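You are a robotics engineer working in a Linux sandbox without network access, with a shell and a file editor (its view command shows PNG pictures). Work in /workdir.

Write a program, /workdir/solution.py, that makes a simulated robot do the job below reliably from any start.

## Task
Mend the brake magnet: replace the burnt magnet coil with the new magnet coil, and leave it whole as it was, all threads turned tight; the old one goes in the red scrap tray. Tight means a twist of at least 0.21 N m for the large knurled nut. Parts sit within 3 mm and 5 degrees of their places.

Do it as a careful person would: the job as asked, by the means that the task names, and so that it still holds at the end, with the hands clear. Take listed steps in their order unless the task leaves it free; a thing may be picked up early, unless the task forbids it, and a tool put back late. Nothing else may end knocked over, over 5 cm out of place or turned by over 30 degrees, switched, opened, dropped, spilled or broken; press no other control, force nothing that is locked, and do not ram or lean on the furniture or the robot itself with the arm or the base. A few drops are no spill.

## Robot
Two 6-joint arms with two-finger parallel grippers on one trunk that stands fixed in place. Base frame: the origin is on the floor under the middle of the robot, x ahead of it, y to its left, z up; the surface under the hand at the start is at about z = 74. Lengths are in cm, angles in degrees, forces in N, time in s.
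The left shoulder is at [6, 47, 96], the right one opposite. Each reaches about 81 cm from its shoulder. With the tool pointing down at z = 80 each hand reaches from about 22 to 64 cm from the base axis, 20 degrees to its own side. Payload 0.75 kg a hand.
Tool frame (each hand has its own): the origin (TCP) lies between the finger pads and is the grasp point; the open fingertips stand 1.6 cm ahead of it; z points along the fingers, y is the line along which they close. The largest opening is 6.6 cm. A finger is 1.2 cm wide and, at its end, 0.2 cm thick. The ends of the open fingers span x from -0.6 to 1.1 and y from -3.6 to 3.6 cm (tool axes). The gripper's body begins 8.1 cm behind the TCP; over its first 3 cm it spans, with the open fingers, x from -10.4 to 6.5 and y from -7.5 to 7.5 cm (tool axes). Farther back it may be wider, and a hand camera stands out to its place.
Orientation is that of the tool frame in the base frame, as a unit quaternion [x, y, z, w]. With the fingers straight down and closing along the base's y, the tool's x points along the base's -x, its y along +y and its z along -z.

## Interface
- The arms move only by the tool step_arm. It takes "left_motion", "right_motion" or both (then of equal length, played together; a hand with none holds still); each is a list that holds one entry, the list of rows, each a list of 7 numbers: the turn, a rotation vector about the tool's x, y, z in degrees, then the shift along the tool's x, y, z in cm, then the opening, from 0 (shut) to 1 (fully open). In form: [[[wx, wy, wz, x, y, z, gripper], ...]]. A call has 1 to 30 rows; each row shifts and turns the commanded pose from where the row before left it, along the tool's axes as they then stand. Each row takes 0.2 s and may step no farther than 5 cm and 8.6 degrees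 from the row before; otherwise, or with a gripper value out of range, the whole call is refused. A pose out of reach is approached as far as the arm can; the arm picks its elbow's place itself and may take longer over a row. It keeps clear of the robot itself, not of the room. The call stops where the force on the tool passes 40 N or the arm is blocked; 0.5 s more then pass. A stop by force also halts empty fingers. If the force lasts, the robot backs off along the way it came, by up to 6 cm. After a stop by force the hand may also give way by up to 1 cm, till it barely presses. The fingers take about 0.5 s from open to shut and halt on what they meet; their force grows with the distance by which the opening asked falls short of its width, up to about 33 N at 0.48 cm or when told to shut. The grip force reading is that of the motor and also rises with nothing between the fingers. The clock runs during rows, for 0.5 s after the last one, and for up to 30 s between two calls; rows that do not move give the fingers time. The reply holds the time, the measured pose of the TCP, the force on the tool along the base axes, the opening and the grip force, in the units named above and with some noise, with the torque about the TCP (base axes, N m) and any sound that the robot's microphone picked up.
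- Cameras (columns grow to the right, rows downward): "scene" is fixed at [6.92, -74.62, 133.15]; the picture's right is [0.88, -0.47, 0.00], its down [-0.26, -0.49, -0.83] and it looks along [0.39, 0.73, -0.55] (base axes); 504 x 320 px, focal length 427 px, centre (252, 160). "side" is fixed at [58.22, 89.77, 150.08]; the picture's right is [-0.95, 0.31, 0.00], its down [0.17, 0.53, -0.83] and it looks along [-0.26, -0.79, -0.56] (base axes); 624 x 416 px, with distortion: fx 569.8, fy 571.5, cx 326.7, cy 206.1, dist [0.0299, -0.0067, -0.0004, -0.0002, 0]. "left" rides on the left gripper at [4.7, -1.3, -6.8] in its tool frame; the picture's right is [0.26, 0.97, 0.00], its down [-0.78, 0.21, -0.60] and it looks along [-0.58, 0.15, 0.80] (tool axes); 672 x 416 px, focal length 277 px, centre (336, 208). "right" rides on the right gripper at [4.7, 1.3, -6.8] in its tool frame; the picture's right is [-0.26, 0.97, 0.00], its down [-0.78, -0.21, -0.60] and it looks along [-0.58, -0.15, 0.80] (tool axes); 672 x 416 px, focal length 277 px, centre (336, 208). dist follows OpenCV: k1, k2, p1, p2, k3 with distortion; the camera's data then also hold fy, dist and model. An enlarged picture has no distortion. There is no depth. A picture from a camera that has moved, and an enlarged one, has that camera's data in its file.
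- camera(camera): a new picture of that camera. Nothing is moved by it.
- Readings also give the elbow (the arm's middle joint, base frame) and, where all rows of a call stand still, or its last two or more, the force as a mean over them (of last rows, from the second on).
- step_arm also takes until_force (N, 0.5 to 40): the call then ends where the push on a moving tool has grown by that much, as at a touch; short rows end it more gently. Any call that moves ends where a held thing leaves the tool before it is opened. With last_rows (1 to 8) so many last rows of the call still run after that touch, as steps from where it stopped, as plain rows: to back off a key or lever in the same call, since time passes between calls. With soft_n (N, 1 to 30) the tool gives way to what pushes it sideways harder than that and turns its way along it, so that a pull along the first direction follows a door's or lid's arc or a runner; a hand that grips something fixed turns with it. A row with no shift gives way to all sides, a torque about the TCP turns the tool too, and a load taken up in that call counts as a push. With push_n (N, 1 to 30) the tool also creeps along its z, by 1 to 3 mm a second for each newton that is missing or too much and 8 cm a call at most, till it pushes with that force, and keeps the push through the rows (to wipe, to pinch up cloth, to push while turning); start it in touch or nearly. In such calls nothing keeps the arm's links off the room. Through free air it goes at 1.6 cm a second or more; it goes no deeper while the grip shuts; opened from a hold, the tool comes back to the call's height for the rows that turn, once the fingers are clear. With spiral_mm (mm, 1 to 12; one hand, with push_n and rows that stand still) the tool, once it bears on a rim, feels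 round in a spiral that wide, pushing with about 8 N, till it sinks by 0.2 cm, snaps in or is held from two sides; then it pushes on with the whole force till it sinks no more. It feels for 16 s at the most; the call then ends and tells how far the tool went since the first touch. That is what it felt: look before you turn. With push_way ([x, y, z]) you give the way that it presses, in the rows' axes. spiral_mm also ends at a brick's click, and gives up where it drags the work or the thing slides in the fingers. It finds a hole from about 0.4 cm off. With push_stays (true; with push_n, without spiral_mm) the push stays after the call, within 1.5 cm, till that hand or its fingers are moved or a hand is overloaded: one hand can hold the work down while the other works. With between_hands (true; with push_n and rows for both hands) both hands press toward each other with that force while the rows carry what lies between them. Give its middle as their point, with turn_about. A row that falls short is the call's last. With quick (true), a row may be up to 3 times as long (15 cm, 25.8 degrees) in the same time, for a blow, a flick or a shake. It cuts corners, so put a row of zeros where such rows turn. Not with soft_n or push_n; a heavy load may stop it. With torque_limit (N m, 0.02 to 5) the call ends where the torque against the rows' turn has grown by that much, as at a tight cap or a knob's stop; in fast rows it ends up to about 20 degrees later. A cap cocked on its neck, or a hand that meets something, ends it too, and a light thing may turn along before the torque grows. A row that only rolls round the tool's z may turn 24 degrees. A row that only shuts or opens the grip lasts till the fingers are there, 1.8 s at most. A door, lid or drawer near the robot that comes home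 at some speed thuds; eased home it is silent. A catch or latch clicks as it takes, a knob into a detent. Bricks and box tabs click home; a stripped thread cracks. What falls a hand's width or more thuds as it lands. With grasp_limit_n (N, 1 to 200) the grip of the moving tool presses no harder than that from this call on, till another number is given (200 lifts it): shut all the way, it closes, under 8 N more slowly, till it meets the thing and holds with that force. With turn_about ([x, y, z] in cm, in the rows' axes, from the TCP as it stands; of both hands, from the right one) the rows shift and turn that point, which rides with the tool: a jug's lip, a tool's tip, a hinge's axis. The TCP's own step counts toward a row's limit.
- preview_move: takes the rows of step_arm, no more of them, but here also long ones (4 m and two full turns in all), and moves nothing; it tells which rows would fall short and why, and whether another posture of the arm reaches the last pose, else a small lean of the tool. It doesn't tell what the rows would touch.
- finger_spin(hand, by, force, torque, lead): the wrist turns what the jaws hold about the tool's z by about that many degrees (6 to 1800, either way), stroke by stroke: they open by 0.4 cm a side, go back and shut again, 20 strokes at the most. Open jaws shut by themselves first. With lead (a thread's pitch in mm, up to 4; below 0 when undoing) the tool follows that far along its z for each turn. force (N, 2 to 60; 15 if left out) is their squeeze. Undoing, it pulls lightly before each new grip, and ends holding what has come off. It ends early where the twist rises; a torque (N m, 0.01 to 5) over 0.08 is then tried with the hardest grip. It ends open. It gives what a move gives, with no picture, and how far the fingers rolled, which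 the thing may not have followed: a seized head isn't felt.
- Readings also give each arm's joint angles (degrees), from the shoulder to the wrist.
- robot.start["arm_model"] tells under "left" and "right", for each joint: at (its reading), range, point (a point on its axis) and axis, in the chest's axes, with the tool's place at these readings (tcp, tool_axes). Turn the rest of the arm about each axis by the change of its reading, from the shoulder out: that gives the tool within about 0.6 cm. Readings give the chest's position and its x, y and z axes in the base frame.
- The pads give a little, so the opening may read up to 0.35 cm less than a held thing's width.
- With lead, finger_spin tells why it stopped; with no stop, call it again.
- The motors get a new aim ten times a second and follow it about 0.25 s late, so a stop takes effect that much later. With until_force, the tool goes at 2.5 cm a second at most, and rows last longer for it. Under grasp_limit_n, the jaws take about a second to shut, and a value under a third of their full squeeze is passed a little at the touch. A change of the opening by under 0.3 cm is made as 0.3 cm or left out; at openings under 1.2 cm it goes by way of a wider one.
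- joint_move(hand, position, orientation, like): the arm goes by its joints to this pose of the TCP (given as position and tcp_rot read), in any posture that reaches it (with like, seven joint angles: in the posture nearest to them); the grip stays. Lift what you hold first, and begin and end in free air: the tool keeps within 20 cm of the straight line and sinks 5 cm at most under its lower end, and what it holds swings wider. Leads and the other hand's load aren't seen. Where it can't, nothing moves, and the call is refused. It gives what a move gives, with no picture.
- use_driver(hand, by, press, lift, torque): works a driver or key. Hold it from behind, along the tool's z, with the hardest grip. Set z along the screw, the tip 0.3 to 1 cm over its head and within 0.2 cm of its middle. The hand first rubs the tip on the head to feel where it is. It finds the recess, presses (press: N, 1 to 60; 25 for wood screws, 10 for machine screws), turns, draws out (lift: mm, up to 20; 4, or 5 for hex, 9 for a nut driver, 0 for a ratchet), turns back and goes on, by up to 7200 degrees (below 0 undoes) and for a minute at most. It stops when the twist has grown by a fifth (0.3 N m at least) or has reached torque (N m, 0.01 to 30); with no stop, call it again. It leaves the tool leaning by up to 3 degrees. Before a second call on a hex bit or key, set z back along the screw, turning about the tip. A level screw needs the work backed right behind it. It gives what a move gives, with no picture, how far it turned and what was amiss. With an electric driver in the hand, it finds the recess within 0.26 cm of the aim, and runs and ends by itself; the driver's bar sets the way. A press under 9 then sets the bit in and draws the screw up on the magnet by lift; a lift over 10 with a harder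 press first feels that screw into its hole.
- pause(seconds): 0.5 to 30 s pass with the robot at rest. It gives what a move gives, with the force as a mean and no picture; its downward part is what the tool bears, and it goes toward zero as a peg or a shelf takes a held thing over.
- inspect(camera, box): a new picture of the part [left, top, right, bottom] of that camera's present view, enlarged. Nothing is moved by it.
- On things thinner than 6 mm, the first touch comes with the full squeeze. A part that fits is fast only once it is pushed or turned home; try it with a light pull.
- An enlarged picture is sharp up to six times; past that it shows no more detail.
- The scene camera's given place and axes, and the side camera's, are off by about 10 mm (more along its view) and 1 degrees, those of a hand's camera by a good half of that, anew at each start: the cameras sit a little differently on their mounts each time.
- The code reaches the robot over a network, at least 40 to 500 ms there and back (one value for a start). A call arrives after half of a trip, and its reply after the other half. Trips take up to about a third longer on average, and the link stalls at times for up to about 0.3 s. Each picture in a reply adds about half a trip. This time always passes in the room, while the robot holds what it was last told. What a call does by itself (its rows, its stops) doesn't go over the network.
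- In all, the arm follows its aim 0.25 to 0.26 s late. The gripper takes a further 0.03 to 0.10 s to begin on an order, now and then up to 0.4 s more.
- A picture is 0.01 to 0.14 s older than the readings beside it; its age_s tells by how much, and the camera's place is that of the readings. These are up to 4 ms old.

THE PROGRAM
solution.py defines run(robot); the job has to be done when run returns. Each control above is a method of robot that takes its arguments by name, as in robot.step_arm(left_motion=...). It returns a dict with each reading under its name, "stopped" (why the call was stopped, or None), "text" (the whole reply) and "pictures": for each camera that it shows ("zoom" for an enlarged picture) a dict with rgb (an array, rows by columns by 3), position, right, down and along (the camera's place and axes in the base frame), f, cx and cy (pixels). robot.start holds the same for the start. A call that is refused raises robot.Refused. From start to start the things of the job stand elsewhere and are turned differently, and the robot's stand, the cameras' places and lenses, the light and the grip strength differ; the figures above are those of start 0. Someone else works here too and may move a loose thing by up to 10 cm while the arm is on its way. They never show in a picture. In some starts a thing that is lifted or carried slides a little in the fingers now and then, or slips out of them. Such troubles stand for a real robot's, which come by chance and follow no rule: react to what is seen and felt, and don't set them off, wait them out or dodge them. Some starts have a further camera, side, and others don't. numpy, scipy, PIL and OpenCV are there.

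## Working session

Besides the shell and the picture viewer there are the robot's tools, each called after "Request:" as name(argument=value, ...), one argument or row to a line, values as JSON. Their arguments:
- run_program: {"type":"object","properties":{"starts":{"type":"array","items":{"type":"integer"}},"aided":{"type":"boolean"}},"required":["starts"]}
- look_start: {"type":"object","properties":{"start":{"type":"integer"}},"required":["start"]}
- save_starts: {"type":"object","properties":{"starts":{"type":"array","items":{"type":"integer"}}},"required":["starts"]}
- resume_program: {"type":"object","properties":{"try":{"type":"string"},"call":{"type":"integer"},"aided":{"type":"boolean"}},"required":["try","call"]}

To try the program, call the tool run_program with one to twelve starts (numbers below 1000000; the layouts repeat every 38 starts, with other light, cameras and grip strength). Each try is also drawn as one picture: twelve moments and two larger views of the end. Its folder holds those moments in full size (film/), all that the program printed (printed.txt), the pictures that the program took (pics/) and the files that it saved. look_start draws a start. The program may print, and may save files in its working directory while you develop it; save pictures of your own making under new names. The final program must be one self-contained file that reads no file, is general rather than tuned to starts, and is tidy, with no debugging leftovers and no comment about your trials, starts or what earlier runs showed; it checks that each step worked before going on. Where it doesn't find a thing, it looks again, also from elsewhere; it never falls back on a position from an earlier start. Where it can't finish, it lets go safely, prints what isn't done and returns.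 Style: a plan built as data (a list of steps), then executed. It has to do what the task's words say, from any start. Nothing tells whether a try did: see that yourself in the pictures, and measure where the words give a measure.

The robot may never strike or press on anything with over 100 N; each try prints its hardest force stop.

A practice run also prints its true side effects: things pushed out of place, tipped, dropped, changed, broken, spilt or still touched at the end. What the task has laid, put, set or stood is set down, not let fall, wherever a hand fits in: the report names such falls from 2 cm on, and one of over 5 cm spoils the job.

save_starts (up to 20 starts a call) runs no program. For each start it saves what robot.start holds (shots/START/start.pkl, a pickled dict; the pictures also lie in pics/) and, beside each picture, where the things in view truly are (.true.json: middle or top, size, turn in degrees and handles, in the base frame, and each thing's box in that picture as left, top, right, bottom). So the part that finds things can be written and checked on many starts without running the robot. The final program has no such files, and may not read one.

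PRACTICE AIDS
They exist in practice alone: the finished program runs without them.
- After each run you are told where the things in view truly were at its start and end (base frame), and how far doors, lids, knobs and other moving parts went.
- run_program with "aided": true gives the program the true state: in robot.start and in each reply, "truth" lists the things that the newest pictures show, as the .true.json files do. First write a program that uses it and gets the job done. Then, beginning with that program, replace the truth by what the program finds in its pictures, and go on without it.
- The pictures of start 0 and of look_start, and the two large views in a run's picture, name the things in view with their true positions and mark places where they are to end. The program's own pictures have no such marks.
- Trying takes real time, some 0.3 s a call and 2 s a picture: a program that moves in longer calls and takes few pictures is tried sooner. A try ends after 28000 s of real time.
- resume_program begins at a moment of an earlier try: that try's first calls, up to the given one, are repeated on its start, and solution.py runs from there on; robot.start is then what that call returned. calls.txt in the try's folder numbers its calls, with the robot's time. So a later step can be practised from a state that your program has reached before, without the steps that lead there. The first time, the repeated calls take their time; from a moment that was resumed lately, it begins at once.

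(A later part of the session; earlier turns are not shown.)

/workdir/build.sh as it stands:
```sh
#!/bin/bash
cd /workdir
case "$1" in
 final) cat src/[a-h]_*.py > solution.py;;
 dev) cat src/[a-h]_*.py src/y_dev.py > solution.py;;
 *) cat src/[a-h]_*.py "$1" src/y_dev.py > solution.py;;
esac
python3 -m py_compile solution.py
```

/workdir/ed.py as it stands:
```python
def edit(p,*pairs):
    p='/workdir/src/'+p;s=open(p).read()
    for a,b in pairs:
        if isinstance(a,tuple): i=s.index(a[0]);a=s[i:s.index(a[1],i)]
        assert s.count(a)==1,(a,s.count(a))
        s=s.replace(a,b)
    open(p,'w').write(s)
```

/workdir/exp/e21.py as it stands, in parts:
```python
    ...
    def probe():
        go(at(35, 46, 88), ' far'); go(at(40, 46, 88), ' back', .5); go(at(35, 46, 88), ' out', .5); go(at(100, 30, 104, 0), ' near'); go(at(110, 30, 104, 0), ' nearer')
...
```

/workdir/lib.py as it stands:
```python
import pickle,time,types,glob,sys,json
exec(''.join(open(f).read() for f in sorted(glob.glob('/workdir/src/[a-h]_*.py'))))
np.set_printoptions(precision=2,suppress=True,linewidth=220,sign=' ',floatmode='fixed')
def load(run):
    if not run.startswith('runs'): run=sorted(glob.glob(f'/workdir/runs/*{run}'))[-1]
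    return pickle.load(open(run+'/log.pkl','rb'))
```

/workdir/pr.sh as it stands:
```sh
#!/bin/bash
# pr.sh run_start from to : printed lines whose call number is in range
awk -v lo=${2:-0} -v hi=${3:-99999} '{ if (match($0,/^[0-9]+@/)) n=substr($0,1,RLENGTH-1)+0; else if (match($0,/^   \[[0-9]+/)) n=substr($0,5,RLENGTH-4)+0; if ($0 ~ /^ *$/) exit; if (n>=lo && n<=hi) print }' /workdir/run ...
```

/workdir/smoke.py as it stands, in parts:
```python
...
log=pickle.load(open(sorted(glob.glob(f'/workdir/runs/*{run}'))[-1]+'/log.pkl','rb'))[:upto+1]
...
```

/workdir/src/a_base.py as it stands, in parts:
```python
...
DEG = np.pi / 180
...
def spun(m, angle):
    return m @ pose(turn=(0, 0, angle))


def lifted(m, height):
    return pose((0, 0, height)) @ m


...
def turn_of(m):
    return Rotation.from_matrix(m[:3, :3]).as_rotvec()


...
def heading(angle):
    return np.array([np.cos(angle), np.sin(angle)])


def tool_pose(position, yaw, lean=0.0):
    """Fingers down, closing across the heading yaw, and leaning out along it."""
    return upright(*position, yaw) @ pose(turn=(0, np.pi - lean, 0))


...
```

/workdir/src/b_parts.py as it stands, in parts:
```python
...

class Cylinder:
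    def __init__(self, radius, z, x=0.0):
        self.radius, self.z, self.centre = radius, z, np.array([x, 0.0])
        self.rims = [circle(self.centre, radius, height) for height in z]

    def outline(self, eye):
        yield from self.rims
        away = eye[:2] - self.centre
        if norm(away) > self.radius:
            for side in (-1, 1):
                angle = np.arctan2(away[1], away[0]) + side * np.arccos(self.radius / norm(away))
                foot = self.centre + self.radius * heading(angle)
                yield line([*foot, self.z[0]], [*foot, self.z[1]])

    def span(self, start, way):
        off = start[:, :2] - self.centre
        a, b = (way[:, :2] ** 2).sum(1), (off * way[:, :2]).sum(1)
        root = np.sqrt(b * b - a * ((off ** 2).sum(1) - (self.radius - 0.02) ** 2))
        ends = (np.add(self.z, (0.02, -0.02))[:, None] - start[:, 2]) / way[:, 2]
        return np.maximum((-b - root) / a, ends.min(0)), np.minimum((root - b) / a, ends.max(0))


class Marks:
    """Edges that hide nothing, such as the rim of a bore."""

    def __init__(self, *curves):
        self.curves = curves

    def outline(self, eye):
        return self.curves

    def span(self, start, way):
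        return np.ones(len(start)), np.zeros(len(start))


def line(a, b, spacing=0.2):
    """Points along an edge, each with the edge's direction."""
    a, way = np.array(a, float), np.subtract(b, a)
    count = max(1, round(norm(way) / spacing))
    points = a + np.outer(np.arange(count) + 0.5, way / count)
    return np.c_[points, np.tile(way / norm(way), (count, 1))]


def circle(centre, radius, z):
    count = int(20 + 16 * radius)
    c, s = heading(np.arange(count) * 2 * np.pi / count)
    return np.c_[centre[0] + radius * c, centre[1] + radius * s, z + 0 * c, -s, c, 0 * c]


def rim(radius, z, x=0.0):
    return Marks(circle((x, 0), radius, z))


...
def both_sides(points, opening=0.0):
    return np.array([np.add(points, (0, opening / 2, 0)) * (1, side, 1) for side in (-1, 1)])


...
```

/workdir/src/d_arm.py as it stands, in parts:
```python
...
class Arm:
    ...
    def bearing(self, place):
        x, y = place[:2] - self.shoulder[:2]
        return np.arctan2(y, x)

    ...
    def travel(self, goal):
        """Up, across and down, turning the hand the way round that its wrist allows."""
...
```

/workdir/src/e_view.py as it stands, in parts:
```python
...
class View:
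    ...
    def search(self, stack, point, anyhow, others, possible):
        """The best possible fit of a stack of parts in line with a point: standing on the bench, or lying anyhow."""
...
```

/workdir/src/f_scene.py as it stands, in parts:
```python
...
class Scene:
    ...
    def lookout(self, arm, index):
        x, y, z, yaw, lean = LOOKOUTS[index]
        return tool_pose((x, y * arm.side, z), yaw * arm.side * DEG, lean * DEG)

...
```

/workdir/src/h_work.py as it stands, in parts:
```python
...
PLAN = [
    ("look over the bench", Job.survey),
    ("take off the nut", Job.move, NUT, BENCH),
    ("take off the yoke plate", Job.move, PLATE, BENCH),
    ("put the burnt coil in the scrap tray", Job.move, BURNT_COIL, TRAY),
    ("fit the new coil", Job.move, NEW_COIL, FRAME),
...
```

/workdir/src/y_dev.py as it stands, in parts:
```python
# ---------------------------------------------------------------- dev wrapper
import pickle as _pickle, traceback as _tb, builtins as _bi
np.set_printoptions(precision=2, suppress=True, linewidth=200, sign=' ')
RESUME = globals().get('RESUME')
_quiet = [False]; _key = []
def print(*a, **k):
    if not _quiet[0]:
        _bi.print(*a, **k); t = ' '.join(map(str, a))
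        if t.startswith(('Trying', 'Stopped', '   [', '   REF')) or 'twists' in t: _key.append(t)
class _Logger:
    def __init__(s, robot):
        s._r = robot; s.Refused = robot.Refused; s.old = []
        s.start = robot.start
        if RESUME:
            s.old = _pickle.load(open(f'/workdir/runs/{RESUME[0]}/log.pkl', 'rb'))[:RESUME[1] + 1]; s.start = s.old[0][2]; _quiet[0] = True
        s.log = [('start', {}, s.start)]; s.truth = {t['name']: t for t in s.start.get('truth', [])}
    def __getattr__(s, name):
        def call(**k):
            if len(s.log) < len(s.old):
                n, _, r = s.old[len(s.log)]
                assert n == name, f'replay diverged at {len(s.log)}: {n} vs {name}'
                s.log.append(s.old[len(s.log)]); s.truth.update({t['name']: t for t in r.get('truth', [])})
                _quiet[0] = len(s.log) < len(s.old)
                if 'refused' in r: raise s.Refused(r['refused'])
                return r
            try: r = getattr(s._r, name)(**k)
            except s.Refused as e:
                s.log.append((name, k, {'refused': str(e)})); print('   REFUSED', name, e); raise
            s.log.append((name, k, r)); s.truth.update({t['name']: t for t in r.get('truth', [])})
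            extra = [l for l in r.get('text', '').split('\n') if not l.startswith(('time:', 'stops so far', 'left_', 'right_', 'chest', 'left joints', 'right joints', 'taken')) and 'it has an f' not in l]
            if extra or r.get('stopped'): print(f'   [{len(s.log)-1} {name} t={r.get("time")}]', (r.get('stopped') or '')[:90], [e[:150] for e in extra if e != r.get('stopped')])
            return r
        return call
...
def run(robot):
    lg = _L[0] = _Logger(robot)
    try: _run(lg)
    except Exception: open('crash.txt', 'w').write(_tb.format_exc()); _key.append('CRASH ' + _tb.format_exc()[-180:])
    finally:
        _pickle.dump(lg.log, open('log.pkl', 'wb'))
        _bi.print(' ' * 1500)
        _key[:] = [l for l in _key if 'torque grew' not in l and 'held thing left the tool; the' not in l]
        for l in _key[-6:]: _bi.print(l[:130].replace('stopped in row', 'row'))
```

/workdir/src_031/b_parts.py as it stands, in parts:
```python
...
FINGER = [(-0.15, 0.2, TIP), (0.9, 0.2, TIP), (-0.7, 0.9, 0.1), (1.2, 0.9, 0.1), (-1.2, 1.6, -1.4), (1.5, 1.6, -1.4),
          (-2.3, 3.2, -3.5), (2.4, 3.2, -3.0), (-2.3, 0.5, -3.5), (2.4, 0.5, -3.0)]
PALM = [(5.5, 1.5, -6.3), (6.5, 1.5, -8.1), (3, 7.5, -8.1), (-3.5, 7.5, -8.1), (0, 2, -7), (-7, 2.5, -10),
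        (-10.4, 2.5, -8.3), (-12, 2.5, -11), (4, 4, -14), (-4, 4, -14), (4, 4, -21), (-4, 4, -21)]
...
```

```bash
cd /workdir && python3 - <<'E'
from ed import edit
edit('b_parts.py',
(('class Cylinder:','class Marks:'),'''class Cylinder:
    def __init__(self, radius, z):
        self.radius, self.z = radius, z
        self.rims = [circle(radius, height) for height in z]

    def outline(self, eye):
        yield from self.rims
        distance = norm(eye[:2])
        if distance > self.radius:
            for side in (-1, 1):
                foot = self.radius * heading(np.arctan2(eye[1], eye[0]) + side * np.arccos(self.radius / distance))
                yield line([*foot, self.z[0]], [*foot, self.z[1]])

    def span(self, start, way):
        off = start[:, :2]
        a, b = (way[:, :2] ** 2).sum(1), (off * way[:, :2]).sum(1)
        root = np.sqrt(b * b - a * ((off ** 2).sum(1) - (self.radius - 0.02) ** 2))
        ends = (np.add(self.z, (0.02, -0.02))[:, None] - start[:, 2]) / way[:, 2]
        return np.maximum((-b - root) / a, ends.min(0)), np.minimum((root - b) / a, ends.max(0))


'''),
('def circle(centre, radius, z):','def circle(radius, z, x=0.0):'),
('np.c_[centre[0] + radius * c, centre[1] + radius * s,','np.c_[x + radius * c, radius * s,'),
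('Marks(circle((x, 0), radius, z))','Marks(circle(radius, z, x))'))
edit('y_dev.py',("_bi.print(' ' * 1500)","_bi.print(' ' * 2200)"),
("            s.log.append((name, k, r)); s.truth","            s.log.append((name, k, _packed(r))); s.truth"),
("class _Logger:","""def _packed(r):
    if not r.get('pictures'): return r
    _n[0] += 1; _pickle.dump(r['pictures'], open(f'/tmp/pic_{_os.getpid()}_{_n[0]}', 'wb')); return dict(r, pictures=f'/tmp/pic_{_os.getpid()}_{_n[0]}')
def _unpacked(e):
    p = e[2].get('pictures')
    if not isinstance(p, str): return e
    r = dict(e[2], pictures=_pickle.load(open(p, 'rb'))); _os.remove(p); return e[0], e[1], r
class _Logger:"""),
("import pickle as _pickle,","import os as _os, pickle as _pickle,"),
("_quiet = [False];","_n = [0]; _quiet = [False];"),
("_pickle.dump(lg.log, open","_pickle.dump([_unpacked(e) for e in lg.log], open"))
E
grep -n "class Marks" src/b_parts.py; ./build.sh dev; python3 smoke.py 033_start45 30 | grep -v "^ *$" | tail -5; rm -rf runs/02[3-8]_*/pics /tmp/split_*
```

```text
39:class Marks:
Done: look over the bench
16@23 next_leg ===== knurled nut > bench right pinch 0 lean -0 turn 60 efforts 0.0 0.0 tilt 0 [ 47.5 -35. ]
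18@59 confirm magnet frame r True m0.78/0.78/646 [42.33 -3.46 74.  ] y-10.8 t0 T[43.0, -4.3, 78.7] -100.0 0
20@63 confirm magnet frame r True m0.65/0.65/558 [42.3  -3.49 74.  ] y-10.7 t0 T[43.0, -4.3, 78.7] -100.0 0
end/diverged at 31
```

Request:
run_program(
  starts=[38,39,50,51,52,53,54,57],
  aided=true,
)

```text
start 38: the program ran to its end; ended at 531 s after 275 calls; force stops 0; side effects: none; picture: runs/034_start38/film.png
truly, at the start (base frame, cm): brake magnet frame middle [36.7, -4.9, 78.7], turned -99.0 degrees; new magnet coil middle [35.1, -34.6, 76.5], turned 129.0 degrees; yoke plate middle [38.2, -5.2, 81.8], turned -99.0 degrees; large knurled nut middle [36.7, -4.9, 83.4], turned -99.0 degrees; burnt magnet coil middle [36.7, -4.9, 78.7], turned -99.0 degrees; scrap top [39.5, 17.0, 74.4], turned -90.0 degrees; red scrap tray middle [39.5, 17.0, 75.5], turned -90.0 degrees; leaflet middle [55.3, -17.5, 87.3], turned -90.0 degrees
truly, at the end (base frame, cm): brake magnet frame middle [36.7, -4.9, 78.7], turned -99.0 degrees; new magnet coil middle [36.7, -4.9, 78.7], turned 119.0 degrees; yoke plate middle [38.3, -5.1, 81.8], turned -100.0 degrees; large knurled nut middle [36.7, -4.9, 83.4], turned -167.0 degrees; burnt magnet coil middle [39.6, 16.8, 76.9], turned -55.0 degrees; scrap top [39.5, 17.0, 74.4], turned -90.0 degrees; red scrap tray middle [39.5, 17.0, 75.5], turned -90.0 degrees; leaflet middle [55.3, -17.5, 87.3], turned -90.0 degrees
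                                                                                                                                                                                                                                                                                                                                                                                                                                                                                                                                                                                                                                                                                                                                                                                                                                                                                                                                                                                                                                                                                                                                                                                                                                                                                                                                                                                                                                                                                                                                                                                                                                                                                                                                                                                                                                                                                                                                                                                                                                                                                                                                                                                                                        
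Trying again: row 9 (right hand): the held thing left the tool
Trying again: the new coil is not where it was
Trying again: row 11 (right hand): the held thing left the tool
Trying again: row 23 (right hand): the held thing left the tool
271@524 bears_twist True seated 8.45 w 2.97 twists [ 0.04  0.02 -0.12  0.02  0.01  0.02 -0.02 -0.03  0.28  0.21  0.45  0.41]

start 39: the program ran to its end; ended at 461 s after 232 calls; force stops 0; side effects: none; picture: runs/034_start39/film.png
truly, at the start (base frame, cm): brake magnet frame middle [39.7, -4.1, 78.7], turned -7.0 degrees; new magnet coil middle [44.8, -29.6, 76.5], turned -97.0 degrees; yoke plate middle [39.9, -2.6, 81.8], turned -7.0 degrees; large knurled nut middle [39.7, -4.1, 83.4], turned -7.0 degrees; burnt magnet coil middle [39.7, -4.1, 78.7], turned -7.0 degrees; scrap top [39.5, 22.0, 74.4], turned -90.0 degrees; red scrap tray middle [39.5, 22.0, 75.5], turned -90.0 degrees; leaflet middle [60.7, 3.6, 87.3], turned -87.0 degrees
truly, at the end (base frame, cm): brake magnet frame middle [39.7, -4.1, 78.7], turned -7.0 degrees; new magnet coil middle [39.7, -4.1, 78.7], turned -75.0 degrees; yoke plate middle [39.9, -2.6, 81.8], turned -7.0 degrees; large knurled nut middle [39.7, -4.1, 83.4], turned -121.0 degrees; burnt magnet coil middle [39.4, 21.8, 76.9], turned -33.0 degrees; scrap top [39.5, 22.0, 74.4], turned -90.0 degrees; red scrap tray middle [39.5, 22.0, 75.5], turned -90.0 degrees
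.1, 78.7] -7.0 0
231@457 check_seat m0.89/0.89/95 [-0.05  0.09  0.07] [-0.55 -0.47 -0.  ] T[39.7, -4.1, 83.4] -121.0 0
Done: screw the nut on tight
Done: take the hands clear
                                                                                                                                                                                                                                                                                                                                                                                                                                                                                                                                                                                                                                                                                                                                                                                                                                                                                                                                                                                                                                                                                                                                                                                                                                                                                                                                                                                                                                                                                                                                                                                                                                                                                                                                                                                                                                                                                                                                                                                                                                                                                                                                                                                                                                                                                        
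228@454 bears_twist True seated 8.45 w 3.1 twists [ 0.01 -0.2   0.01  0.03  0.05 -0.03  0.29  0.27  0.44  0.35  0.4   0.37]

start 50: the program ran to its end; ended at 517 s after 253 calls; force stops 0; side effects: none; picture: runs/034_start50/film.png
truly, at the start (base frame, cm): brake magnet frame middle [32.4, 14.4, 78.7], turned -67.0 degrees; new magnet coil middle [44.8, -15.7, 76.5], turned -159.0 degrees; yoke plate middle [33.8, 15.0, 81.8], turned -67.0 degrees; large knurled nut middle [32.4, 14.4, 83.4], turned -67.0 degrees; burnt magnet coil middle [32.4, 14.4, 78.7], turned -67.0 degrees; scrap top [39.5, 37.0, 74.4], turned -90.0 degrees; red scrap tray middle [39.5, 37.0, 75.5], turned -90.0 degrees; leaflet middle [60.6, 16.7, 87.3], turned -85.0 degrees
truly, at the end (base frame, cm): brake magnet frame middle [32.4, 14.4, 78.7], turned -67.0 degrees; new magnet coil middle [32.4, 14.3, 78.7], turned -75.0 degrees; yoke plate middle [33.8, 14.9, 81.8], turned -67.0 degrees; large knurled nut middle [32.4, 14.4, 83.4], turned 156.0 degrees; burnt magnet coil middle [39.4, 37.1, 76.9], turned -50.0 degrees; scrap top [39.5, 37.0, 74.4], turned -90.0 degrees; red scrap tray middle [39.5, 37.0, 75.5], turned -90.0 degrees; leaflet middle [60.6, 16.7, 87.3], turned -85.0 degrees
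crew the nut on tight
Done: take the hands clear
                                                                                                                                                                                                                                                                                                                                                                                                                                                                                                                                                                                                                                                                                                                                                                                                                                                                                                                                                                                                                                                                                                                                                                                                                                                                                                                                                                                                                                                                                                                                                                                                                                                                                                                                                                                                                                                                                                                                                                                                                                                                                                                                                                                                                                                                                        
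Trying again: row 5 (right hand): the held thing left the tool
Trying again: row 6 (left hand): the held thing left the tool
249@510 bears_twist True seated 8.45 w 2.99 twists [-0.32  0.03  0.02 -0.01  0.08  0.07  0.02 -0.01  0.4   0.31  0.49  0.4 ]

start 51: the program ran to its end; ended at 464 s after 225 calls; force stops 0; side effects: none; picture: runs/034_start51/film.png
truly, at the start (base frame, cm): brake magnet frame middle [42.3, 9.0, 78.7], turned -81.0 degrees; new magnet coil middle [48.0, -11.9, 76.5], turned -22.0 degrees; yoke plate middle [43.9, 9.3, 81.8], turned -81.0 degrees; large knurled nut middle [42.3, 9.0, 83.4], turned -81.0 degrees; burnt magnet coil middle [42.3, 9.0, 78.7], turned -81.0 degrees; scrap top [44.5, 27.0, 74.4], turned -90.0 degrees; red scrap tray middle [44.5, 27.0, 75.5], turned -90.0 degrees; leaflet middle [65.9, 0.8, 87.3], turned -93.0 degrees
truly, at the end (base frame, cm): brake magnet frame middle [42.3, 9.0, 78.7], turned -81.0 degrees; new magnet coil middle [42.4, 9.0, 78.7], turned -9.0 degrees; yoke plate middle [43.9, 9.2, 81.8], turned -80.0 degrees; large knurled nut middle [42.3, 9.0, 83.4], turned -160.0 degrees; burnt magnet coil middle [44.7, 27.0, 76.9], turned -95.0 degrees; scrap top [44.5, 27.0, 74.4], turned -90.0 degrees; red scrap tray middle [44.5, 27.0, 75.5], turned -90.0 degrees
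, 78.7] -81.0 0
224@460 check_seat m0.85/0.85/100 [-0.05  0.07  0.08] [-0.63 -0.03  0.  ] T[42.3, 9.0, 83.4] -160.0 0
Done: screw the nut on tight
Done: take the hands clear
                                                                                                                                                                                                                                                                                                                                                                                                                                                                                                                                                                                                                                                                                                                                                                                                                                                                                                                                                                                                                                                                                                                                                                                                                                                                                                                                                                                                                                                                                                                                                                                                                                                                                                                                                                                                                                                                                                                                                                                                                                                                                                                                                                                                                                                                                        
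221@456 bears_twist True seated 8.45 w 2.98 twists [-0.05  0.02 -0.02  0.01  0.   -0.05  0.06  0.01  0.31  0.27  0.49  0.41]

start 52: the program ran to its end; ended at 465 s after 213 calls; force stops 0; side effects: none; picture: runs/034_start52/film.png
truly, at the start (base frame, cm): brake magnet frame middle [36.6, 13.6, 78.7], turned -109.0 degrees; new magnet coil middle [32.3, -9.0, 76.5], turned -114.0 degrees; yoke plate middle [38.1, 13.1, 81.8], turned -109.0 degrees; large knurled nut middle [36.6, 13.6, 83.4], turned -109.0 degrees; burnt magnet coil middle [36.6, 13.6, 78.7], turned -109.0 degrees; scrap top [34.5, 32.0, 74.4], turned -90.0 degrees; leaflet middle [56.2, 6.3, 87.3], turned -89.0 degrees; red scrap tray middle [34.5, 32.0, 75.5], turned -90.0 degrees; tied wire hank middle [57.6, 49.0, 74.6], turned -110.0 degrees
truly, at the end (base frame, cm): brake magnet frame middle [36.6, 13.6, 78.7], turned -109.0 degrees; new magnet coil middle [36.6, 13.6, 78.7], turned -74.0 degrees; yoke plate middle [38.1, 13.1, 81.8], turned -109.0 degrees; large knurled nut middle [36.6, 13.6, 83.4], turned -169.0 degrees; burnt magnet coil middle [35.2, 32.0, 76.9], turned -95.0 degrees; scrap top [34.5, 32.0, 74.4], turned -90.0 degrees; red scrap tray middle [34.5, 32.0, 75.5], turned -90.0 degrees; magnet wire reel middle [58.5, -41.0, 79.8], turned 0.0 degrees
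 78.7] -109.0 0
212@460 check_seat m0.88/0.88/97 [-0.02  0.    0.04] [-0.48 -0.08 -0.  ] T[36.6, 13.6, 83.4] -169.0 0
Done: screw the nut on tight
Done: take the hands clear
                                                                                                                                                                                                                                                                                                                                                                                                                                                                                                                                                                                                                                                                                                                                                                                                                                                                                                                                                                                                                                                                                                                                                                                                                                                                                                                                                                                                                                                                                                                                                                                                                                                                                                                                                                                                                                                                                                                                                                                                                                                                                                                                                                                                                                                                                        
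209@457 bears_twist True seated 8.45 w 2.98 twists [ 0.07  0.    0.26  0.24  0.08  0.08  0.11  0.08  0.32  0.27  0.54  0.51]

start 53: the program ran to its end; ended at 499 s after 215 calls; force stops 0; side effects: none; picture: runs/034_start53/film.png
truly, at the start (base frame, cm): brake magnet frame middle [42.0, 8.8, 78.7], turned -131.0 degrees; new magnet coil middle [42.0, -5.7, 76.5], turned 168.0 degrees; yoke plate middle [43.1, 7.7, 81.8], turned -131.0 degrees; large knurled nut middle [42.0, 8.8, 83.4], turned -131.0 degrees; burnt magnet coil middle [42.0, 8.8, 78.7], turned -131.0 degrees; scrap top [39.5, 32.0, 74.4], turned -90.0 degrees; leaflet middle [62.9, 5.0, 87.3], turned -90.0 degrees; red scrap tray middle [39.5, 32.0, 75.5], turned -90.0 degrees; tied wire hank middle [62.6, 49.0, 74.6], turned -110.0 degrees
truly, at the end (base frame, cm): brake magnet frame middle [42.0, 8.8, 78.7], turned -131.0 degrees; new magnet coil middle [42.0, 8.7, 78.7], turned -159.0 degrees; yoke plate middle [43.1, 7.6, 81.8], turned -131.0 degrees; large knurled nut middle [42.0, 8.8, 83.4], turned 124.0 degrees; burnt magnet coil middle [39.6, 32.0, 76.9], turned -105.0 degrees; scrap top [39.5, 32.0, 74.4], turned -90.0 degrees; red scrap tray middle [39.5, 32.0, 75.5], turned -90.0 degrees
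.8, 78.7] -131.0 0
214@494 check_seat m0.95/0.95/92 [-0.1   0.06  0.08] [-0.83 -1.02 -0.  ] T[42.0, 8.8, 83.4] 124.0 0
Done: screw the nut on tight
Done: take the hands clear
                                                                                                                                                                                                                                                                                                                                                                                                                                                                                                                                                                                                                                                                                                                                                                                                                                                                                                                                                                                                                                                                                                                                                                                                                                                                                                                                                                                                                                                                                                                                                                                                                                                                                                                                                                                                                                                                                                                                                                                                                                                                                                                                                                                                                                                                                        
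211@491 bears_twist True seated 8.45 w 3.0 twists [ 0.05  0.01 -0.02 -0.03  0.08  0.08  0.11  0.09  0.39  0.33  0.55  0.46]

start 54: the program ran to its end; ended at 451 s after 222 calls; force stops 0; side effects: none; picture: runs/034_start54/film.png
truly, at the start (base frame, cm): brake magnet frame middle [35.7, -14.4, 78.7], turned -118.0 degrees; new magnet coil middle [41.9, -39.3, 76.5], turned -3.0 degrees; yoke plate middle [37.1, -15.1, 81.8], turned -118.0 degrees; large knurled nut middle [35.7, -14.4, 83.4], turned -118.0 degrees; burnt magnet coil middle [35.7, -14.4, 78.7], turned -118.0 degrees; scrap top [34.5, 17.0, 74.4], turned -90.0 degrees; red scrap tray middle [34.5, 17.0, 75.5], turned -90.0 degrees; leaflet middle [55.3, -10.3, 87.3], turned -91.0 degrees
truly, at the end (base frame, cm): brake magnet frame middle [35.7, -14.4, 78.7], turned -118.0 degrees; new magnet coil middle [35.7, -14.4, 78.7], turned -17.0 degrees; yoke plate middle [37.1, -15.0, 81.8], turned -118.0 degrees; large knurled nut middle [35.7, -14.4, 83.4], turned 135.0 degrees; burnt magnet coil middle [34.6, 17.0, 76.9], turned -40.0 degrees; scrap top [34.5, 17.0, 74.4], turned -90.0 degrees; red scrap tray middle [34.5, 17.0, 75.5], turned -90.0 degrees; tied wire hank middle [57.6, 34.0, 74.6], turned -110.0 degrees; leaflet middle [55.3, -10.3, 87.3], turned -91.0 degrees
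7, -14.4, 83.4] 135.0 0
Done: screw the nut on tight
Done: take the hands clear
                                                                                                                                                                                                                                                                                                                                                                                                                                                                                                                                                                                                                                                                                                                                                                                                                                                                                                                                                                                                                                                                                                                                                                                                                                                                                                                                                                                                                                                                                                                                                                                                                                                                                                                                                                                                                                                                                                                                                                                                                                                                                                                                                                                                                                                                                        
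Trying again: the new coil is not where it was
Trying again: the new coil is not where it was
218@445 bears_twist True seated 8.45 w 3.12 twists [-0.07 -0.06 -0.02  0.04 -0.02 -0.13 -0.02 -0.09  0.05  0.    0.45  0.39]

start 57: the program ran to its end; ended at 580 s after 346 calls; force stops 0; side effects: none; picture: runs/034_start57/film.png
truly, at the start (base frame, cm): brake magnet frame middle [36.1, 10.8, 78.7], turned -123.0 degrees; new magnet coil middle [28.7, -15.7, 76.5], turned 68.0 degrees; yoke plate middle [37.4, 10.0, 81.8], turned -123.0 degrees; large knurled nut middle [36.1, 10.8, 83.4], turned -123.0 degrees; burnt magnet coil middle [36.1, 10.8, 78.7], turned -123.0 degrees; scrap top [34.5, 32.0, 74.4], turned -90.0 degrees; red scrap tray middle [34.5, 32.0, 75.5], turned -90.0 degrees; leaflet middle [57.6, 8.4, 87.3], turned -91.0 degrees; tied wire hank middle [57.6, 49.0, 74.6], turned -110.0 degrees
truly, at the end (base frame, cm): brake magnet frame middle [36.1, 10.8, 78.7], turned -123.0 degrees; new magnet coil middle [23.7, -8.9, 76.5], turned 69.0 degrees; yoke plate middle [31.6, -4.3, 74.5], turned -151.0 degrees; large knurled nut middle [35.7, 49.7, 75.0], turned 59.0 degrees; burnt magnet coil middle [34.7, 31.9, 76.9], turned -100.0 degrees; scrap top [34.5, 32.0, 74.4], turned -90.0 degrees; red scrap tray middle [34.5, 32.0, 75.5], turned -90.0 degrees; magnet wire reel middle [58.5, -41.0, 79.8], turned 0.0 degrees
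                                                                                                                                                                                                                                                                                                                                                                                                                                                                                                                                                                                                                                                                                                                                                                                                                                                                                                                                                                                                                                                                                                                                                                                                                                                                                                                                                                                                                                                                                                                                                                                                                                                                                                                                                                                                                                                            
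   [340 step_arm t=569.9]  ["left hand out of reach, approached as far as the arm can: row 1 (row 1: the arm would meet the robot'
   [341 step_arm t=570.7]  ["left hand out of reach, approached as far as the arm can: row 1 (row 1: the arm would meet the robot'
   [342 step_arm t=571.6]  ["left hand out of reach, approached as far as the arm can: row 1 (row 1: the arm would meet the robot'
   [343 step_arm t=572.5]  ["left hand out of reach, approached as far as the arm can: row 1 (row 1: the arm would meet the robot'
Trying again: the fingers do not get round the new coil
Stopped: the new coil did not get to its place. Not done: fit the new coil; refit the yoke plate; screw the nut on tight; take the
```

```bash
cd /workdir; ./pr.sh 034_start57 80 175 260 | grep -v "^.*settle 0.15" | cut -c1-260 | head -70
```

```text
84@206 settle 0.1 miss [ 0.16  0.01 -0.  ]
   [86 step_arm t=210.0] stopped in row 8 (left hand): the held thing left the tool; the commanded pose is now the  []
Trying again: stopped in row 8 (left hand): the held thing left the tool
90@215 confirm magnet frame l True m0.67/0.67/384 [ 37.    10.73  74.  ] y-32.7 t0 T[36.1, 10.8, 78.7] -123.0 0
93@217 spot burnt coil l False m0.47/0.47/228 at [ 38.79   9.38  76.51] T[36.1, 10.9, 78.7] -128.0 0
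94@217 spot burnt coil l True m0.76/0.76/216 [ 37.    10.73  78.81] y-32.7 t0 SEATED 2.30 T[36.1, 10.9, 78.7] -128.0 0
94@217 next_leg ===== burnt coil > scrap tray left pinch 0 lean -0 turn -25 efforts 0.1 0.0 tilt 0 
96@234 confirm magnet frame l True m0.73/0.73/500 [ 37.    10.89  74.  ] y-32.7 t0 T[36.1, 10.8, 78.7] -123.0 0
98@236 confirm magnet frame l True m0.64/0.64/408 [ 36.95  10.96  74.  ] y-32.7 t0 T[36.1, 10.8, 78.7] -123.0 0
104@247 check_hold [-0.06  0.02  4.24] lean 0.8 rel [-14.11  16.6   10.9 ] tilt 1.2 yaw 3.0 T[33.1, 32.5, 87.1] -100.0 1
104@247 confirm scrap tray l True m0.92/0.92/145 [ 35.56  32.15  75.5 ] y0.7 t0 T[34.5, 32.0, 75.5] -90.0 0
106@250 check_hold [-0.05  0.02  4.23] lean 0.7 rel [-12.47  16.84   3.92] tilt 0.5 yaw 3.3 T[34.6, 31.8, 80.3] -100.0 0
109@255 lower True to 0.40 rel [-12.38  17.04   0.5 ] tilt 0.5 yaw 3.3
112@259 confirm burnt coil l True m0.72/0.72/174 [ 35.68  31.98  76.91] y-29.4 t0 T[34.7, 31.9, 76.9] -100.0 0
Done: put the burnt coil in the scrap tray
112@259 next_leg ===== new coil > bench right pinch 0 lean -0 turn 60 efforts 0.1 0.1 tilt 0 [24.5 -9. ]
115@267 confirm new coil r True m0.87/0.87/223 [ 29.55 -15.65  76.51] y-0.0 t0 T[28.7, -15.7, 76.5] 68.0 0
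117@269 confirm new coil r True m0.62/0.62/220 [ 29.55 -15.65  76.51] y-0.0 t0 T[28.7, -15.7, 76.5] 68.0 0
124@280 check_hold [ 0.05 -0.01  4.29] lean 1.3 rel [  0.37 -23.5    3.59] tilt 1.7 yaw 92.6 T[23.7, -9.1, 80.1] 68.0 1
126@284 lower True to 0.00 rel [  0.24 -23.39   0.06] tilt 0.3 yaw 92.9
129@287 confirm new coil r True m0.68/0.68/196 [24.51 -8.87 76.51] y60.2 t0 T[23.7, -8.9, 76.5] 69.0 0
129@287 next_leg ===== new coil > magnet frame left pinch 0 lean -21 turn -105 efforts 4.3 2.6 tilt 0 
132@296 confirm new coil l True m0.73/0.73/240 [24.56 -8.78 76.51] y60.2 t0 T[23.7, -8.9, 76.5] 69.0 0
134@298 confirm new coil l True m0.49/0.49/178 [24.66 -8.91 76.51] y60.2 t0 T[23.7, -8.9, 76.5] 69.0 0
   [135 step_arm t=299.4]  ["left hand out of reach, approached as far as the arm can: row 1 (row 1: the arm would meet the robot's body; short by 0.6 cm and 0.0 degrees)"]
   [136 step_arm t=300.2]  ["left hand out of reach, approached as far as the arm can: row 1 (row 1: the arm would meet the robot's body; short by 1.8 cm and 1.0 degrees)"]
   [137 step_arm t=301.1]  ["left hand out of reach, approached as far as the arm can: row 1 (row 1: the arm would meet the robot's body; short by 1.7 cm and 1.0 degrees)"]
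   [138 step_arm t=302.0]  ["left hand out of reach, approached as far as the arm can: row 1 (row 1: the arm would meet the robot's body; short by 1.9 cm and 1.0 degrees)"]
   [139 step_arm t=302.8]  ["left hand out of reach, approached as far as the arm can: row 1 (row 1: the arm would meet the robot's body; short by 1.8 cm and 1.0 degrees)"]
   [140 step_arm t=303.7]  ["left hand out of reach, approached as far as the arm can: row 1 (row 1: the arm would meet the robot's body; short by 1.9 cm and 1.0 degrees)"]
140@304 settle 0.1 miss [ 0.12  0.28  2.16]
Trying again: the fingers do not get round the new coil
145@309 spot new coil l True m0.73/0.73/221 [24.48 -8.73 76.51] y-0.0 t0 T[23.7, -8.9, 76.5] 69.0 0
145@309 next_leg ===== new coil > magnet frame left pinch 0 lean -21 turn -45 efforts 4.0 2.6 tilt 0 
147@315 confirm new coil l True m0.75/0.75/238 [24.5  -8.76 76.51] y-0.0 t0 T[23.7, -8.9, 76.5] 69.0 0
   [148 step_arm t=317.1]  ["left hand out of reach, approached as far as the arm can: row 4 (row 4: the arm would meet the robot's body; short by 0.6 cm and 1.0 degrees)"]
149@317 confirm new coil l True m0.55/0.55/193 [24.54 -8.85 76.51] y-0.0 t0 T[23.7, -8.9, 76.5] 69.0 0
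   [153 step_arm t=322.0]  ["left hand out of reach, approached as far as the arm can: row 2 (row 2: the arm would meet the robot's body; short by 2.4 cm and 1.0 degrees)"]
   [154 step_arm t=322.8]  ["left hand out of reach, approached as far as the arm can: row 1 (row 1: the arm would meet the robot's body; short by 1.8 cm and 1.0 degrees)"]
   [155 step_arm t=323.7]  ["left hand out of reach, approached as far as the arm can: row 1 (row 1: the arm would meet the robot's body; short by 1.5 cm and 0.0 degrees)"]
   [156 step_arm t=324.6]  ["left hand out of reach, approached as far as the arm can: row 1 (row 1: the arm would meet the robot's body; short by 1.9 cm and 1.0 degrees)"]
   [157 step_arm t=325.5]  ["left hand out of reach, approached as far as the arm can: row 1 (row 1: the arm would meet the robot's body; short by 1.9 cm and 1.0 degrees)"]
   [158 step_arm t=326.3]  ["left hand out of reach, approached as far as the arm can: row 1 (row 1: the arm would meet the robot's body; short by 2.0 cm and 1.0 degrees)"]
158@326 settle 0.1 miss [ 0.13 -0.25  2.23]
Trying again: the fingers do not get round the new coil
163@332 spot new coil l True m0.76/0.76/210 [24.4  -8.79 76.51] y-0.0 t0 T[23.7, -8.9, 76.5] 69.0 0
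163@332 next_leg ===== new coil > magnet frame left pinch 0 lean -21 turn -45 efforts 3.9 2.6 tilt 0 
165@338 confirm new coil l True m0.73/0.73/240 [24.41 -8.76 76.51] y-0.0 t0 T[23.7, -8.9, 76.5] 69.0 0
   [166 step_arm t=340.1]  ["left hand out of reach, approached as far as the arm can: row 4 (row 4: the arm would meet the robot's body; short by 0.4 cm and 1.0 degrees)"]
167@340 confirm new coil l True m0.54/0.54/189 [24.44 -8.83 76.51] y-0.0 t0 T[23.7, -8.9, 76.5] 69.0 0
   [170 step_arm t=344.0]  ["left hand out of reach, approached as far as the arm can: row 2 (row 2: the arm would meet the robot's body; short by 2.2 cm and 1.0 degrees)"]
   [171 step_arm t=344.8]  ["left hand out of reach, approached as far as the arm can: row 1 (row 1: the arm would meet the robot's body; short by 1.9 cm and 0.0 degrees)"]
   [172 step_arm t=345.7]  ["left hand out of reach, approached as far as the arm can: row 1 (row 1: the arm would meet the robot's body; short by 1.9 cm and 0.0 degrees)"]
   [173 step_arm t=346.6]  ["left hand out of reach, approached as far as the arm can: row 1 (row 1: the arm would meet the robot's body; short by 1.9 cm and 0.0 degrees)"]
   [174 step_arm t=347.4]  ["left hand out of reach, approached as far as the arm can: row 1 (row 1: the arm would meet the robot's body; short by 1.9 cm and 1.0 degrees)"]
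   [175 step_arm t=348.3]  ["left hand out of reach, approached as far as the arm can: row 1 (row 1: the arm would meet the robot's body; short by 1.9 cm and 1.0 degrees)"]
175@348 settle 0.1 miss [ 0.08 -0.2   2.24]
Trying again: the fingers do not get round the new coil
```

View /workdir/runs/034_start57/film.png

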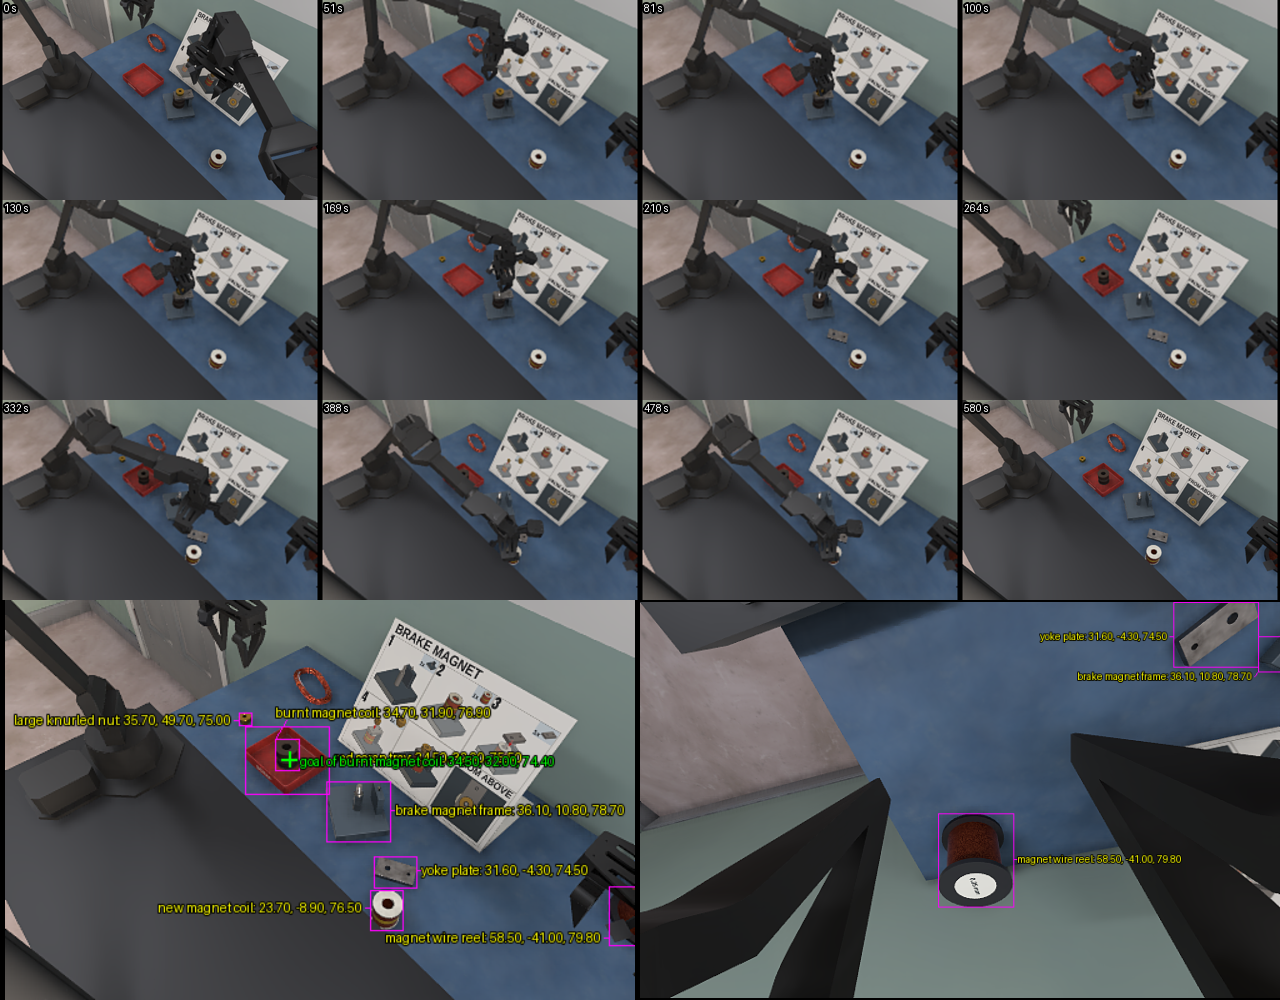

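```bash
cd /workdir && cat > exp/x35.py <<'E'
def _probe(self):
    import pickle
    out=[]
    arm=[a for a in self.arms if a.name=='left'][0]
    other=[a for a in self.arms if a.name=='right'][0]
    other.travel(self.lookout(other,0))
    def rows_to(cur,goal):
        step=inv(cur)@goal
        return [*map(float,turn_of(step)/DEG),*map(float,step[:3,3]),1.0]
    for y in (-8,8,25,45):
      for x in (18,20,22,24,26,28):
        for lean in (0,20,45):
          for tw in (0,45,90,-90,150):
            b=arm.bearing(np.array([x,y]))
            if np.hypot(x-6,y-47)<25 or (y>10 and lean==45): continue
            g=spun(tool_pose((x,y,75.0),b,lean*DEG),tw*DEG)
            up=lifted(g,22)
            mid=lifted(tool_pose((x,y,75.0),b,0),22)
            rows=[rows_to(arm.command,mid),rows_to(mid,up),rows_to(up,g)]
            try: t=self.arms[0].robot._r.preview_move(left_motion=[rows])['text']
            except Exception as e: t='REF '+str(e)
            out.append((x,y,lean,tw,g,t))
    pickle.dump(out,open('probe.pkl','wb'))
PLAN[:]=[("probe",_probe)]
E
./build.sh exp/x35.py
```

```text
(no output)
```

Request:
run_program(
  starts=[57],
  aided=true,
)

```text
start 57: the program ran to its end; ended at 44 s after 241 calls; force stops 0; side effects: none; picture: runs/035_start57/film.png
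truly, at the start (base frame, cm): brake magnet frame middle [36.1, 10.8, 78.7], turned -123.0 degrees; new magnet coil middle [28.7, -15.7, 76.5], turned 68.0 degrees; yoke plate middle [37.4, 10.0, 81.8], turned -123.0 degrees; large knurled nut middle [36.1, 10.8, 83.4], turned -123.0 degrees; burnt magnet coil middle [36.1, 10.8, 78.7], turned -123.0 degrees; scrap top [34.5, 32.0, 74.4], turned -90.0 degrees; red scrap tray middle [34.5, 32.0, 75.5], turned -90.0 degrees; leaflet middle [57.6, 8.4, 87.3], turned -91.0 degrees; tied wire hank middle [57.6, 49.0, 74.6], turned -110.0 degrees
truly, at the end (base frame, cm): brake magnet frame middle [36.1, 10.8, 78.7], turned -123.0 degrees; new magnet coil middle [28.7, -15.7, 76.5], turned 68.0 degrees; yoke plate middle [37.4, 10.0, 81.8], turned -123.0 degrees; large knurled nut middle [36.1, 10.8, 83.4], turned -123.0 degrees; burnt magnet coil middle [36.1, 10.8, 78.7], turned -123.0 degrees; scrap top [34.5, 32.0, 74.4], turned -90.0 degrees; red scrap tray middle [34.5, 32.0, 75.5], turned -90.0 degrees; tied wire hank middle [57.6, 49.0, 74.6], turned -110.0 degrees; leaflet middle [57.6, 8.4, 87.3], turned -91.0 degrees; magnet wire reel middle [58.5, -41.0, 79.8], turned 0.0 degrees
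Done: probe
```

```bash
cd /workdir && python3 - <<'E'
import pickle,re
o=pickle.load(open('runs/035_start57/probe.pkl','rb'))
for k in (0,1,40,80): print(o[k][:4],repr(o[k][5][:700]))
E
```

```text
(18, -8, 0, 0) "left hand would fall short: row 3 (row 3: the arm would meet the robot's body; short by 9.6 cm and 0.0 degrees; no clear posture reaches the last pose from here)"
(18, -8, 0, 45) "left hand would fall short: row 3 (row 3: the arm would meet the robot's body; short by 9.8 cm and 0.0 degrees; no clear posture reaches the last pose from here)"
(22, -8, 45, 0) 'left hand would fall short: row 1, 3 (row 1: the arm is stretched; short by 0.7 cm and 1.0 degrees; no clear posture reaches the last pose from here)'
(28, -8, 20, 0) 'left hand would fall short: row 1 (row 1: the arm is stretched; short by 3.1 cm and 5.0 degrees; another posture of the arm reaches the last pose)'
```

```bash
cd /workdir && cat > t59.py <<'E'
import pickle,re,collections
o=pickle.load(open('runs/035_start57/probe.pkl','rb'))
T=collections.OrderedDict()
for x,y,lean,tw,g,t in o:
    m=re.search(r"row (\d): (.*?); short by ([\d.]+)",t)
    s='  .  ' if not m else f"{m[1]}{'B' if 'body' in m[2] else 'S' if 'stretched' in m[2] else '?'}{m[3]:>4}"
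    T.setdefault((y,lean,tw),[]).append(s.ljust(6))
for k,v in T.items(): print(str(k).ljust(14),*v)
print(set(re.sub(r'[\d.]+','#',t)[:120] for *_,t in o))
E
python3 t59.py
```

```text
(-8, 0, 0)     3B 9.6 3B 9.6 1S 0.7 1S 1.3 1S 2.2 1S 3.1
(-8, 0, 45)    3B 9.8 3B 9.6 1S 0.7 1S 1.3 1S 2.2 1S 3.1
(-8, 0, 90)    3B 9.8 3B 6.0 1S 0.7 1S 1.3 1S 2.2 1S 3.1
(-8, 0, -90)   3B 9.8 3B 6.5 1S 0.7 1S 1.3 1S 2.2 1S 3.1
(-8, 0, 150)   3B 9.7 3B 9.7 1S 0.7 1S 1.3 1S 2.2 1S 3.1
(-8, 20, 0)    3B 9.7 3B 9.7 1S 0.7 1S 1.3 1S 2.2 1S 3.1
(-8, 20, 45)   3B10.7 3B10.4 1S 0.7 1S 1.3 1S 2.2 1S 3.1
(-8, 20, 90)   3B10.8 3B 8.0 1S 0.7 1S 1.3 1S 2.2 1S 3.1
(-8, 20, -90)  3B10.8 3B 8.3 1S 0.7 1S 1.3 1S 2.2 1S 3.1
(-8, 20, 150)  3B 9.0 3B 9.0 1S 0.7 1S 1.3 1S 2.2 1S 3.1
(-8, 45, 0)    3B 9.9 3B 9.9 1S 0.7 1S 1.3 1S 2.2 1S 3.1
(-8, 45, 45)   3B11.4 3B10.5 1S 0.7 1S 1.3 1S 2.2 1S 3.1
(-8, 45, 90)   3B11.3 3B10.0 1S 0.7 1S 1.3 1S 2.2 1S 3.1
(-8, 45, -90)  3B11.6 3B10.0 1S 0.7 1S 1.3 1S 2.2 1S 3.1
(-8, 45, 150)  3? 8.3 3B 8.3 1S 0.7 1S 1.3 1S 2.2 1S 3.1
(8, 0, 0)      3B 9.9 3B 9.9 3B 7.2 3B 0.7   .      .   
(8, 0, 45)     3B 9.8 3B 9.8 3B 7.6 3B 3.0   .      .   
(8, 0, 90)     3B 9.8 3B 7.1 3B 3.3   .      .      .   
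(8, 0, -90)    3B 9.8 3B 8.0 3B 3.7   .      .      .   
(8, 0, 150)    3B 9.7 3B 9.1 3B 5.3   .      .      .   
(8, 20, 0)     3B10.1 3B 9.9 3B 7.6 3B 5.0 3B 0.9   .   
(8, 20, 45)    3B10.7 3B10.6 3B 8.4 3B 5.6 3B 2.6   .   
(8, 20, 90)    3B11.0 3B 8.8 3B 6.3   .      .      .   
(8, 20, -90)   3B11.0 3B 9.2 3B 6.3   .      .      .   
(8, 20, 150)   3B 9.2 3B 8.4 3B 5.6 3B 2.7 3B 2.7 3B 2.3
(8, 45, 0)     3?15.5 3?15.7 3B 8.7 3B 7.2 3B 4.2 3B 2.2
(8, 45, 45)    3B11.8 3?15.7 3?15.4 3B 7.8 3B 7.0   .   
(8, 45, 90)    3B11.8 3B10.6 3B 9.5 3B 7.0 3B 2.8 3B 2.6
(8, 45, -90)   3B11.9 3B10.7 3B 9.3 3B 6.3   .      .   
(8, 45, 150)   3B 8.6 3B 8.5 3?15.9 3?15.5 3B 8.3 3B 7.9
(25, 0, 0)     3B10.0 3B10.2 3B 7.0 3B 0.9   .      .   
(25, 0, 45)    3B 9.9 3B 9.7 3B 7.6 3B 0.8   .      .   
(25, 0, 90)    3B10.1 3B 8.2 3B 5.2   .      .      .   
(25, 0, -90)   3B10.1 3B 9.0 3B 5.0   .      .      .   
(25, 0, 150)   3B10.0 3B 8.3 3B 3.8   .      .      .   
(25, 20, 0)    3B10.0 3B10.1 3B 7.4 3B 5.2   .      .   
(25, 20, 45)   3B10.9 3B10.6 3B 8.4 3B 5.5 3B 3.4   .   
(25, 20, 90)   3B11.1 3B 9.5 3B 7.6 3B 4.1   .      .   
(25, 20, -90)  3B11.1 3B 9.8 3B 7.5 3B 3.9   .      .   
(25, 20, 150)  3B 9.5 3B 7.9 3B 5.1 3B 2.8 3B 2.8 3B 2.7
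{'left hand would fall short: row #, # (row #: the arm is stretched; short by # cm and # degrees; another posture of the a', "left hand would fall short: row # (row #: the arm would meet the robot's body; short by # cm and # degrees; no clear pos", 'left hand would fall short: row #, # (row #: the arm is stretched; short by # cm and # degrees; no clear posture reaches', 'left hand would fall short: row #, #, # (row #: the arm is stretched; short by # cm and # degrees; no clear posture reac', 'left hand would fall short: row #, #, # (row #: the arm is stretched; short by # cm and # degrees; another posture of th', 'every row is in reach', "left hand would fall short: row # (row #: the arm would meet the robot's body; short by # cm and # degrees; another post", "left hand would fall short: row # (row #: the arm can't take that pose from this posture; short by # cm and # degrees; n", 'left hand would fall short: row # (row #: the arm is stretched; short by # cm and # degrees; another posture of the arm '}
```

```bash
cd /workdir && cat > t60.py <<'E'
from lib import *
import re
o=pickle.load(open('runs/035_start57/probe.pkl','rb'))
B=[];F=[]
for x,y,lean,tw,g,t in o:
    m=re.search(r"row (\d): (.*?); short by ([\d.]+)",t)
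    if not m: F.append(g)
    elif 'body' in m[2]: B.append(lifted(g,float(m[3])))
B=np.array(B);F=np.array(F)
P=np.vstack([both_sides(FINGER,6.6).reshape(-1,3),both_sides(PALM).reshape(-1,3)]);least=np.r_[[.1]*20,[1.2]*24]
def hit(T,X,Z):
    p=P@T[:,:3,:3].transpose(0,2,1)+T[:,None,:3,3]
    return ((p[...,0]<X)&(p[...,2]<Z+least)).any(1)
print(len(B),len(F))
for Z in (83,83.5,84,84.5,85,86):
    print(Z,[(X,int((~hit(B,X,Z)).sum()),int(hit(F,X,Z).sum())) for X in (18,19,20,21,22,23)])
E
python3 t60.py
```

```text
129 44
83 [(18, 46, 25), (19, 36, 36), (20, 36, 39), (21, 34, 43), (22, 34, 44), (23, 34, 44)]
83.5 [(18, 5, 25), (19, 1, 36), (20, 1, 39), (21, 1, 43), (22, 1, 44), (23, 1, 44)]
84 [(18, 1, 25), (19, 0, 36), (20, 0, 39), (21, 0, 43), (22, 0, 44), (23, 0, 44)]
84.5 [(18, 1, 25), (19, 0, 36), (20, 0, 39), (21, 0, 43), (22, 0, 44), (23, 0, 44)]
85 [(18, 0, 26), (19, 0, 36), (20, 0, 39), (21, 0, 43), (22, 0, 44), (23, 0, 44)]
86 [(18, 0, 27), (19, 0, 36), (20, 0, 39), (21, 0, 43), (22, 0, 44), (23, 0, 44)]
```

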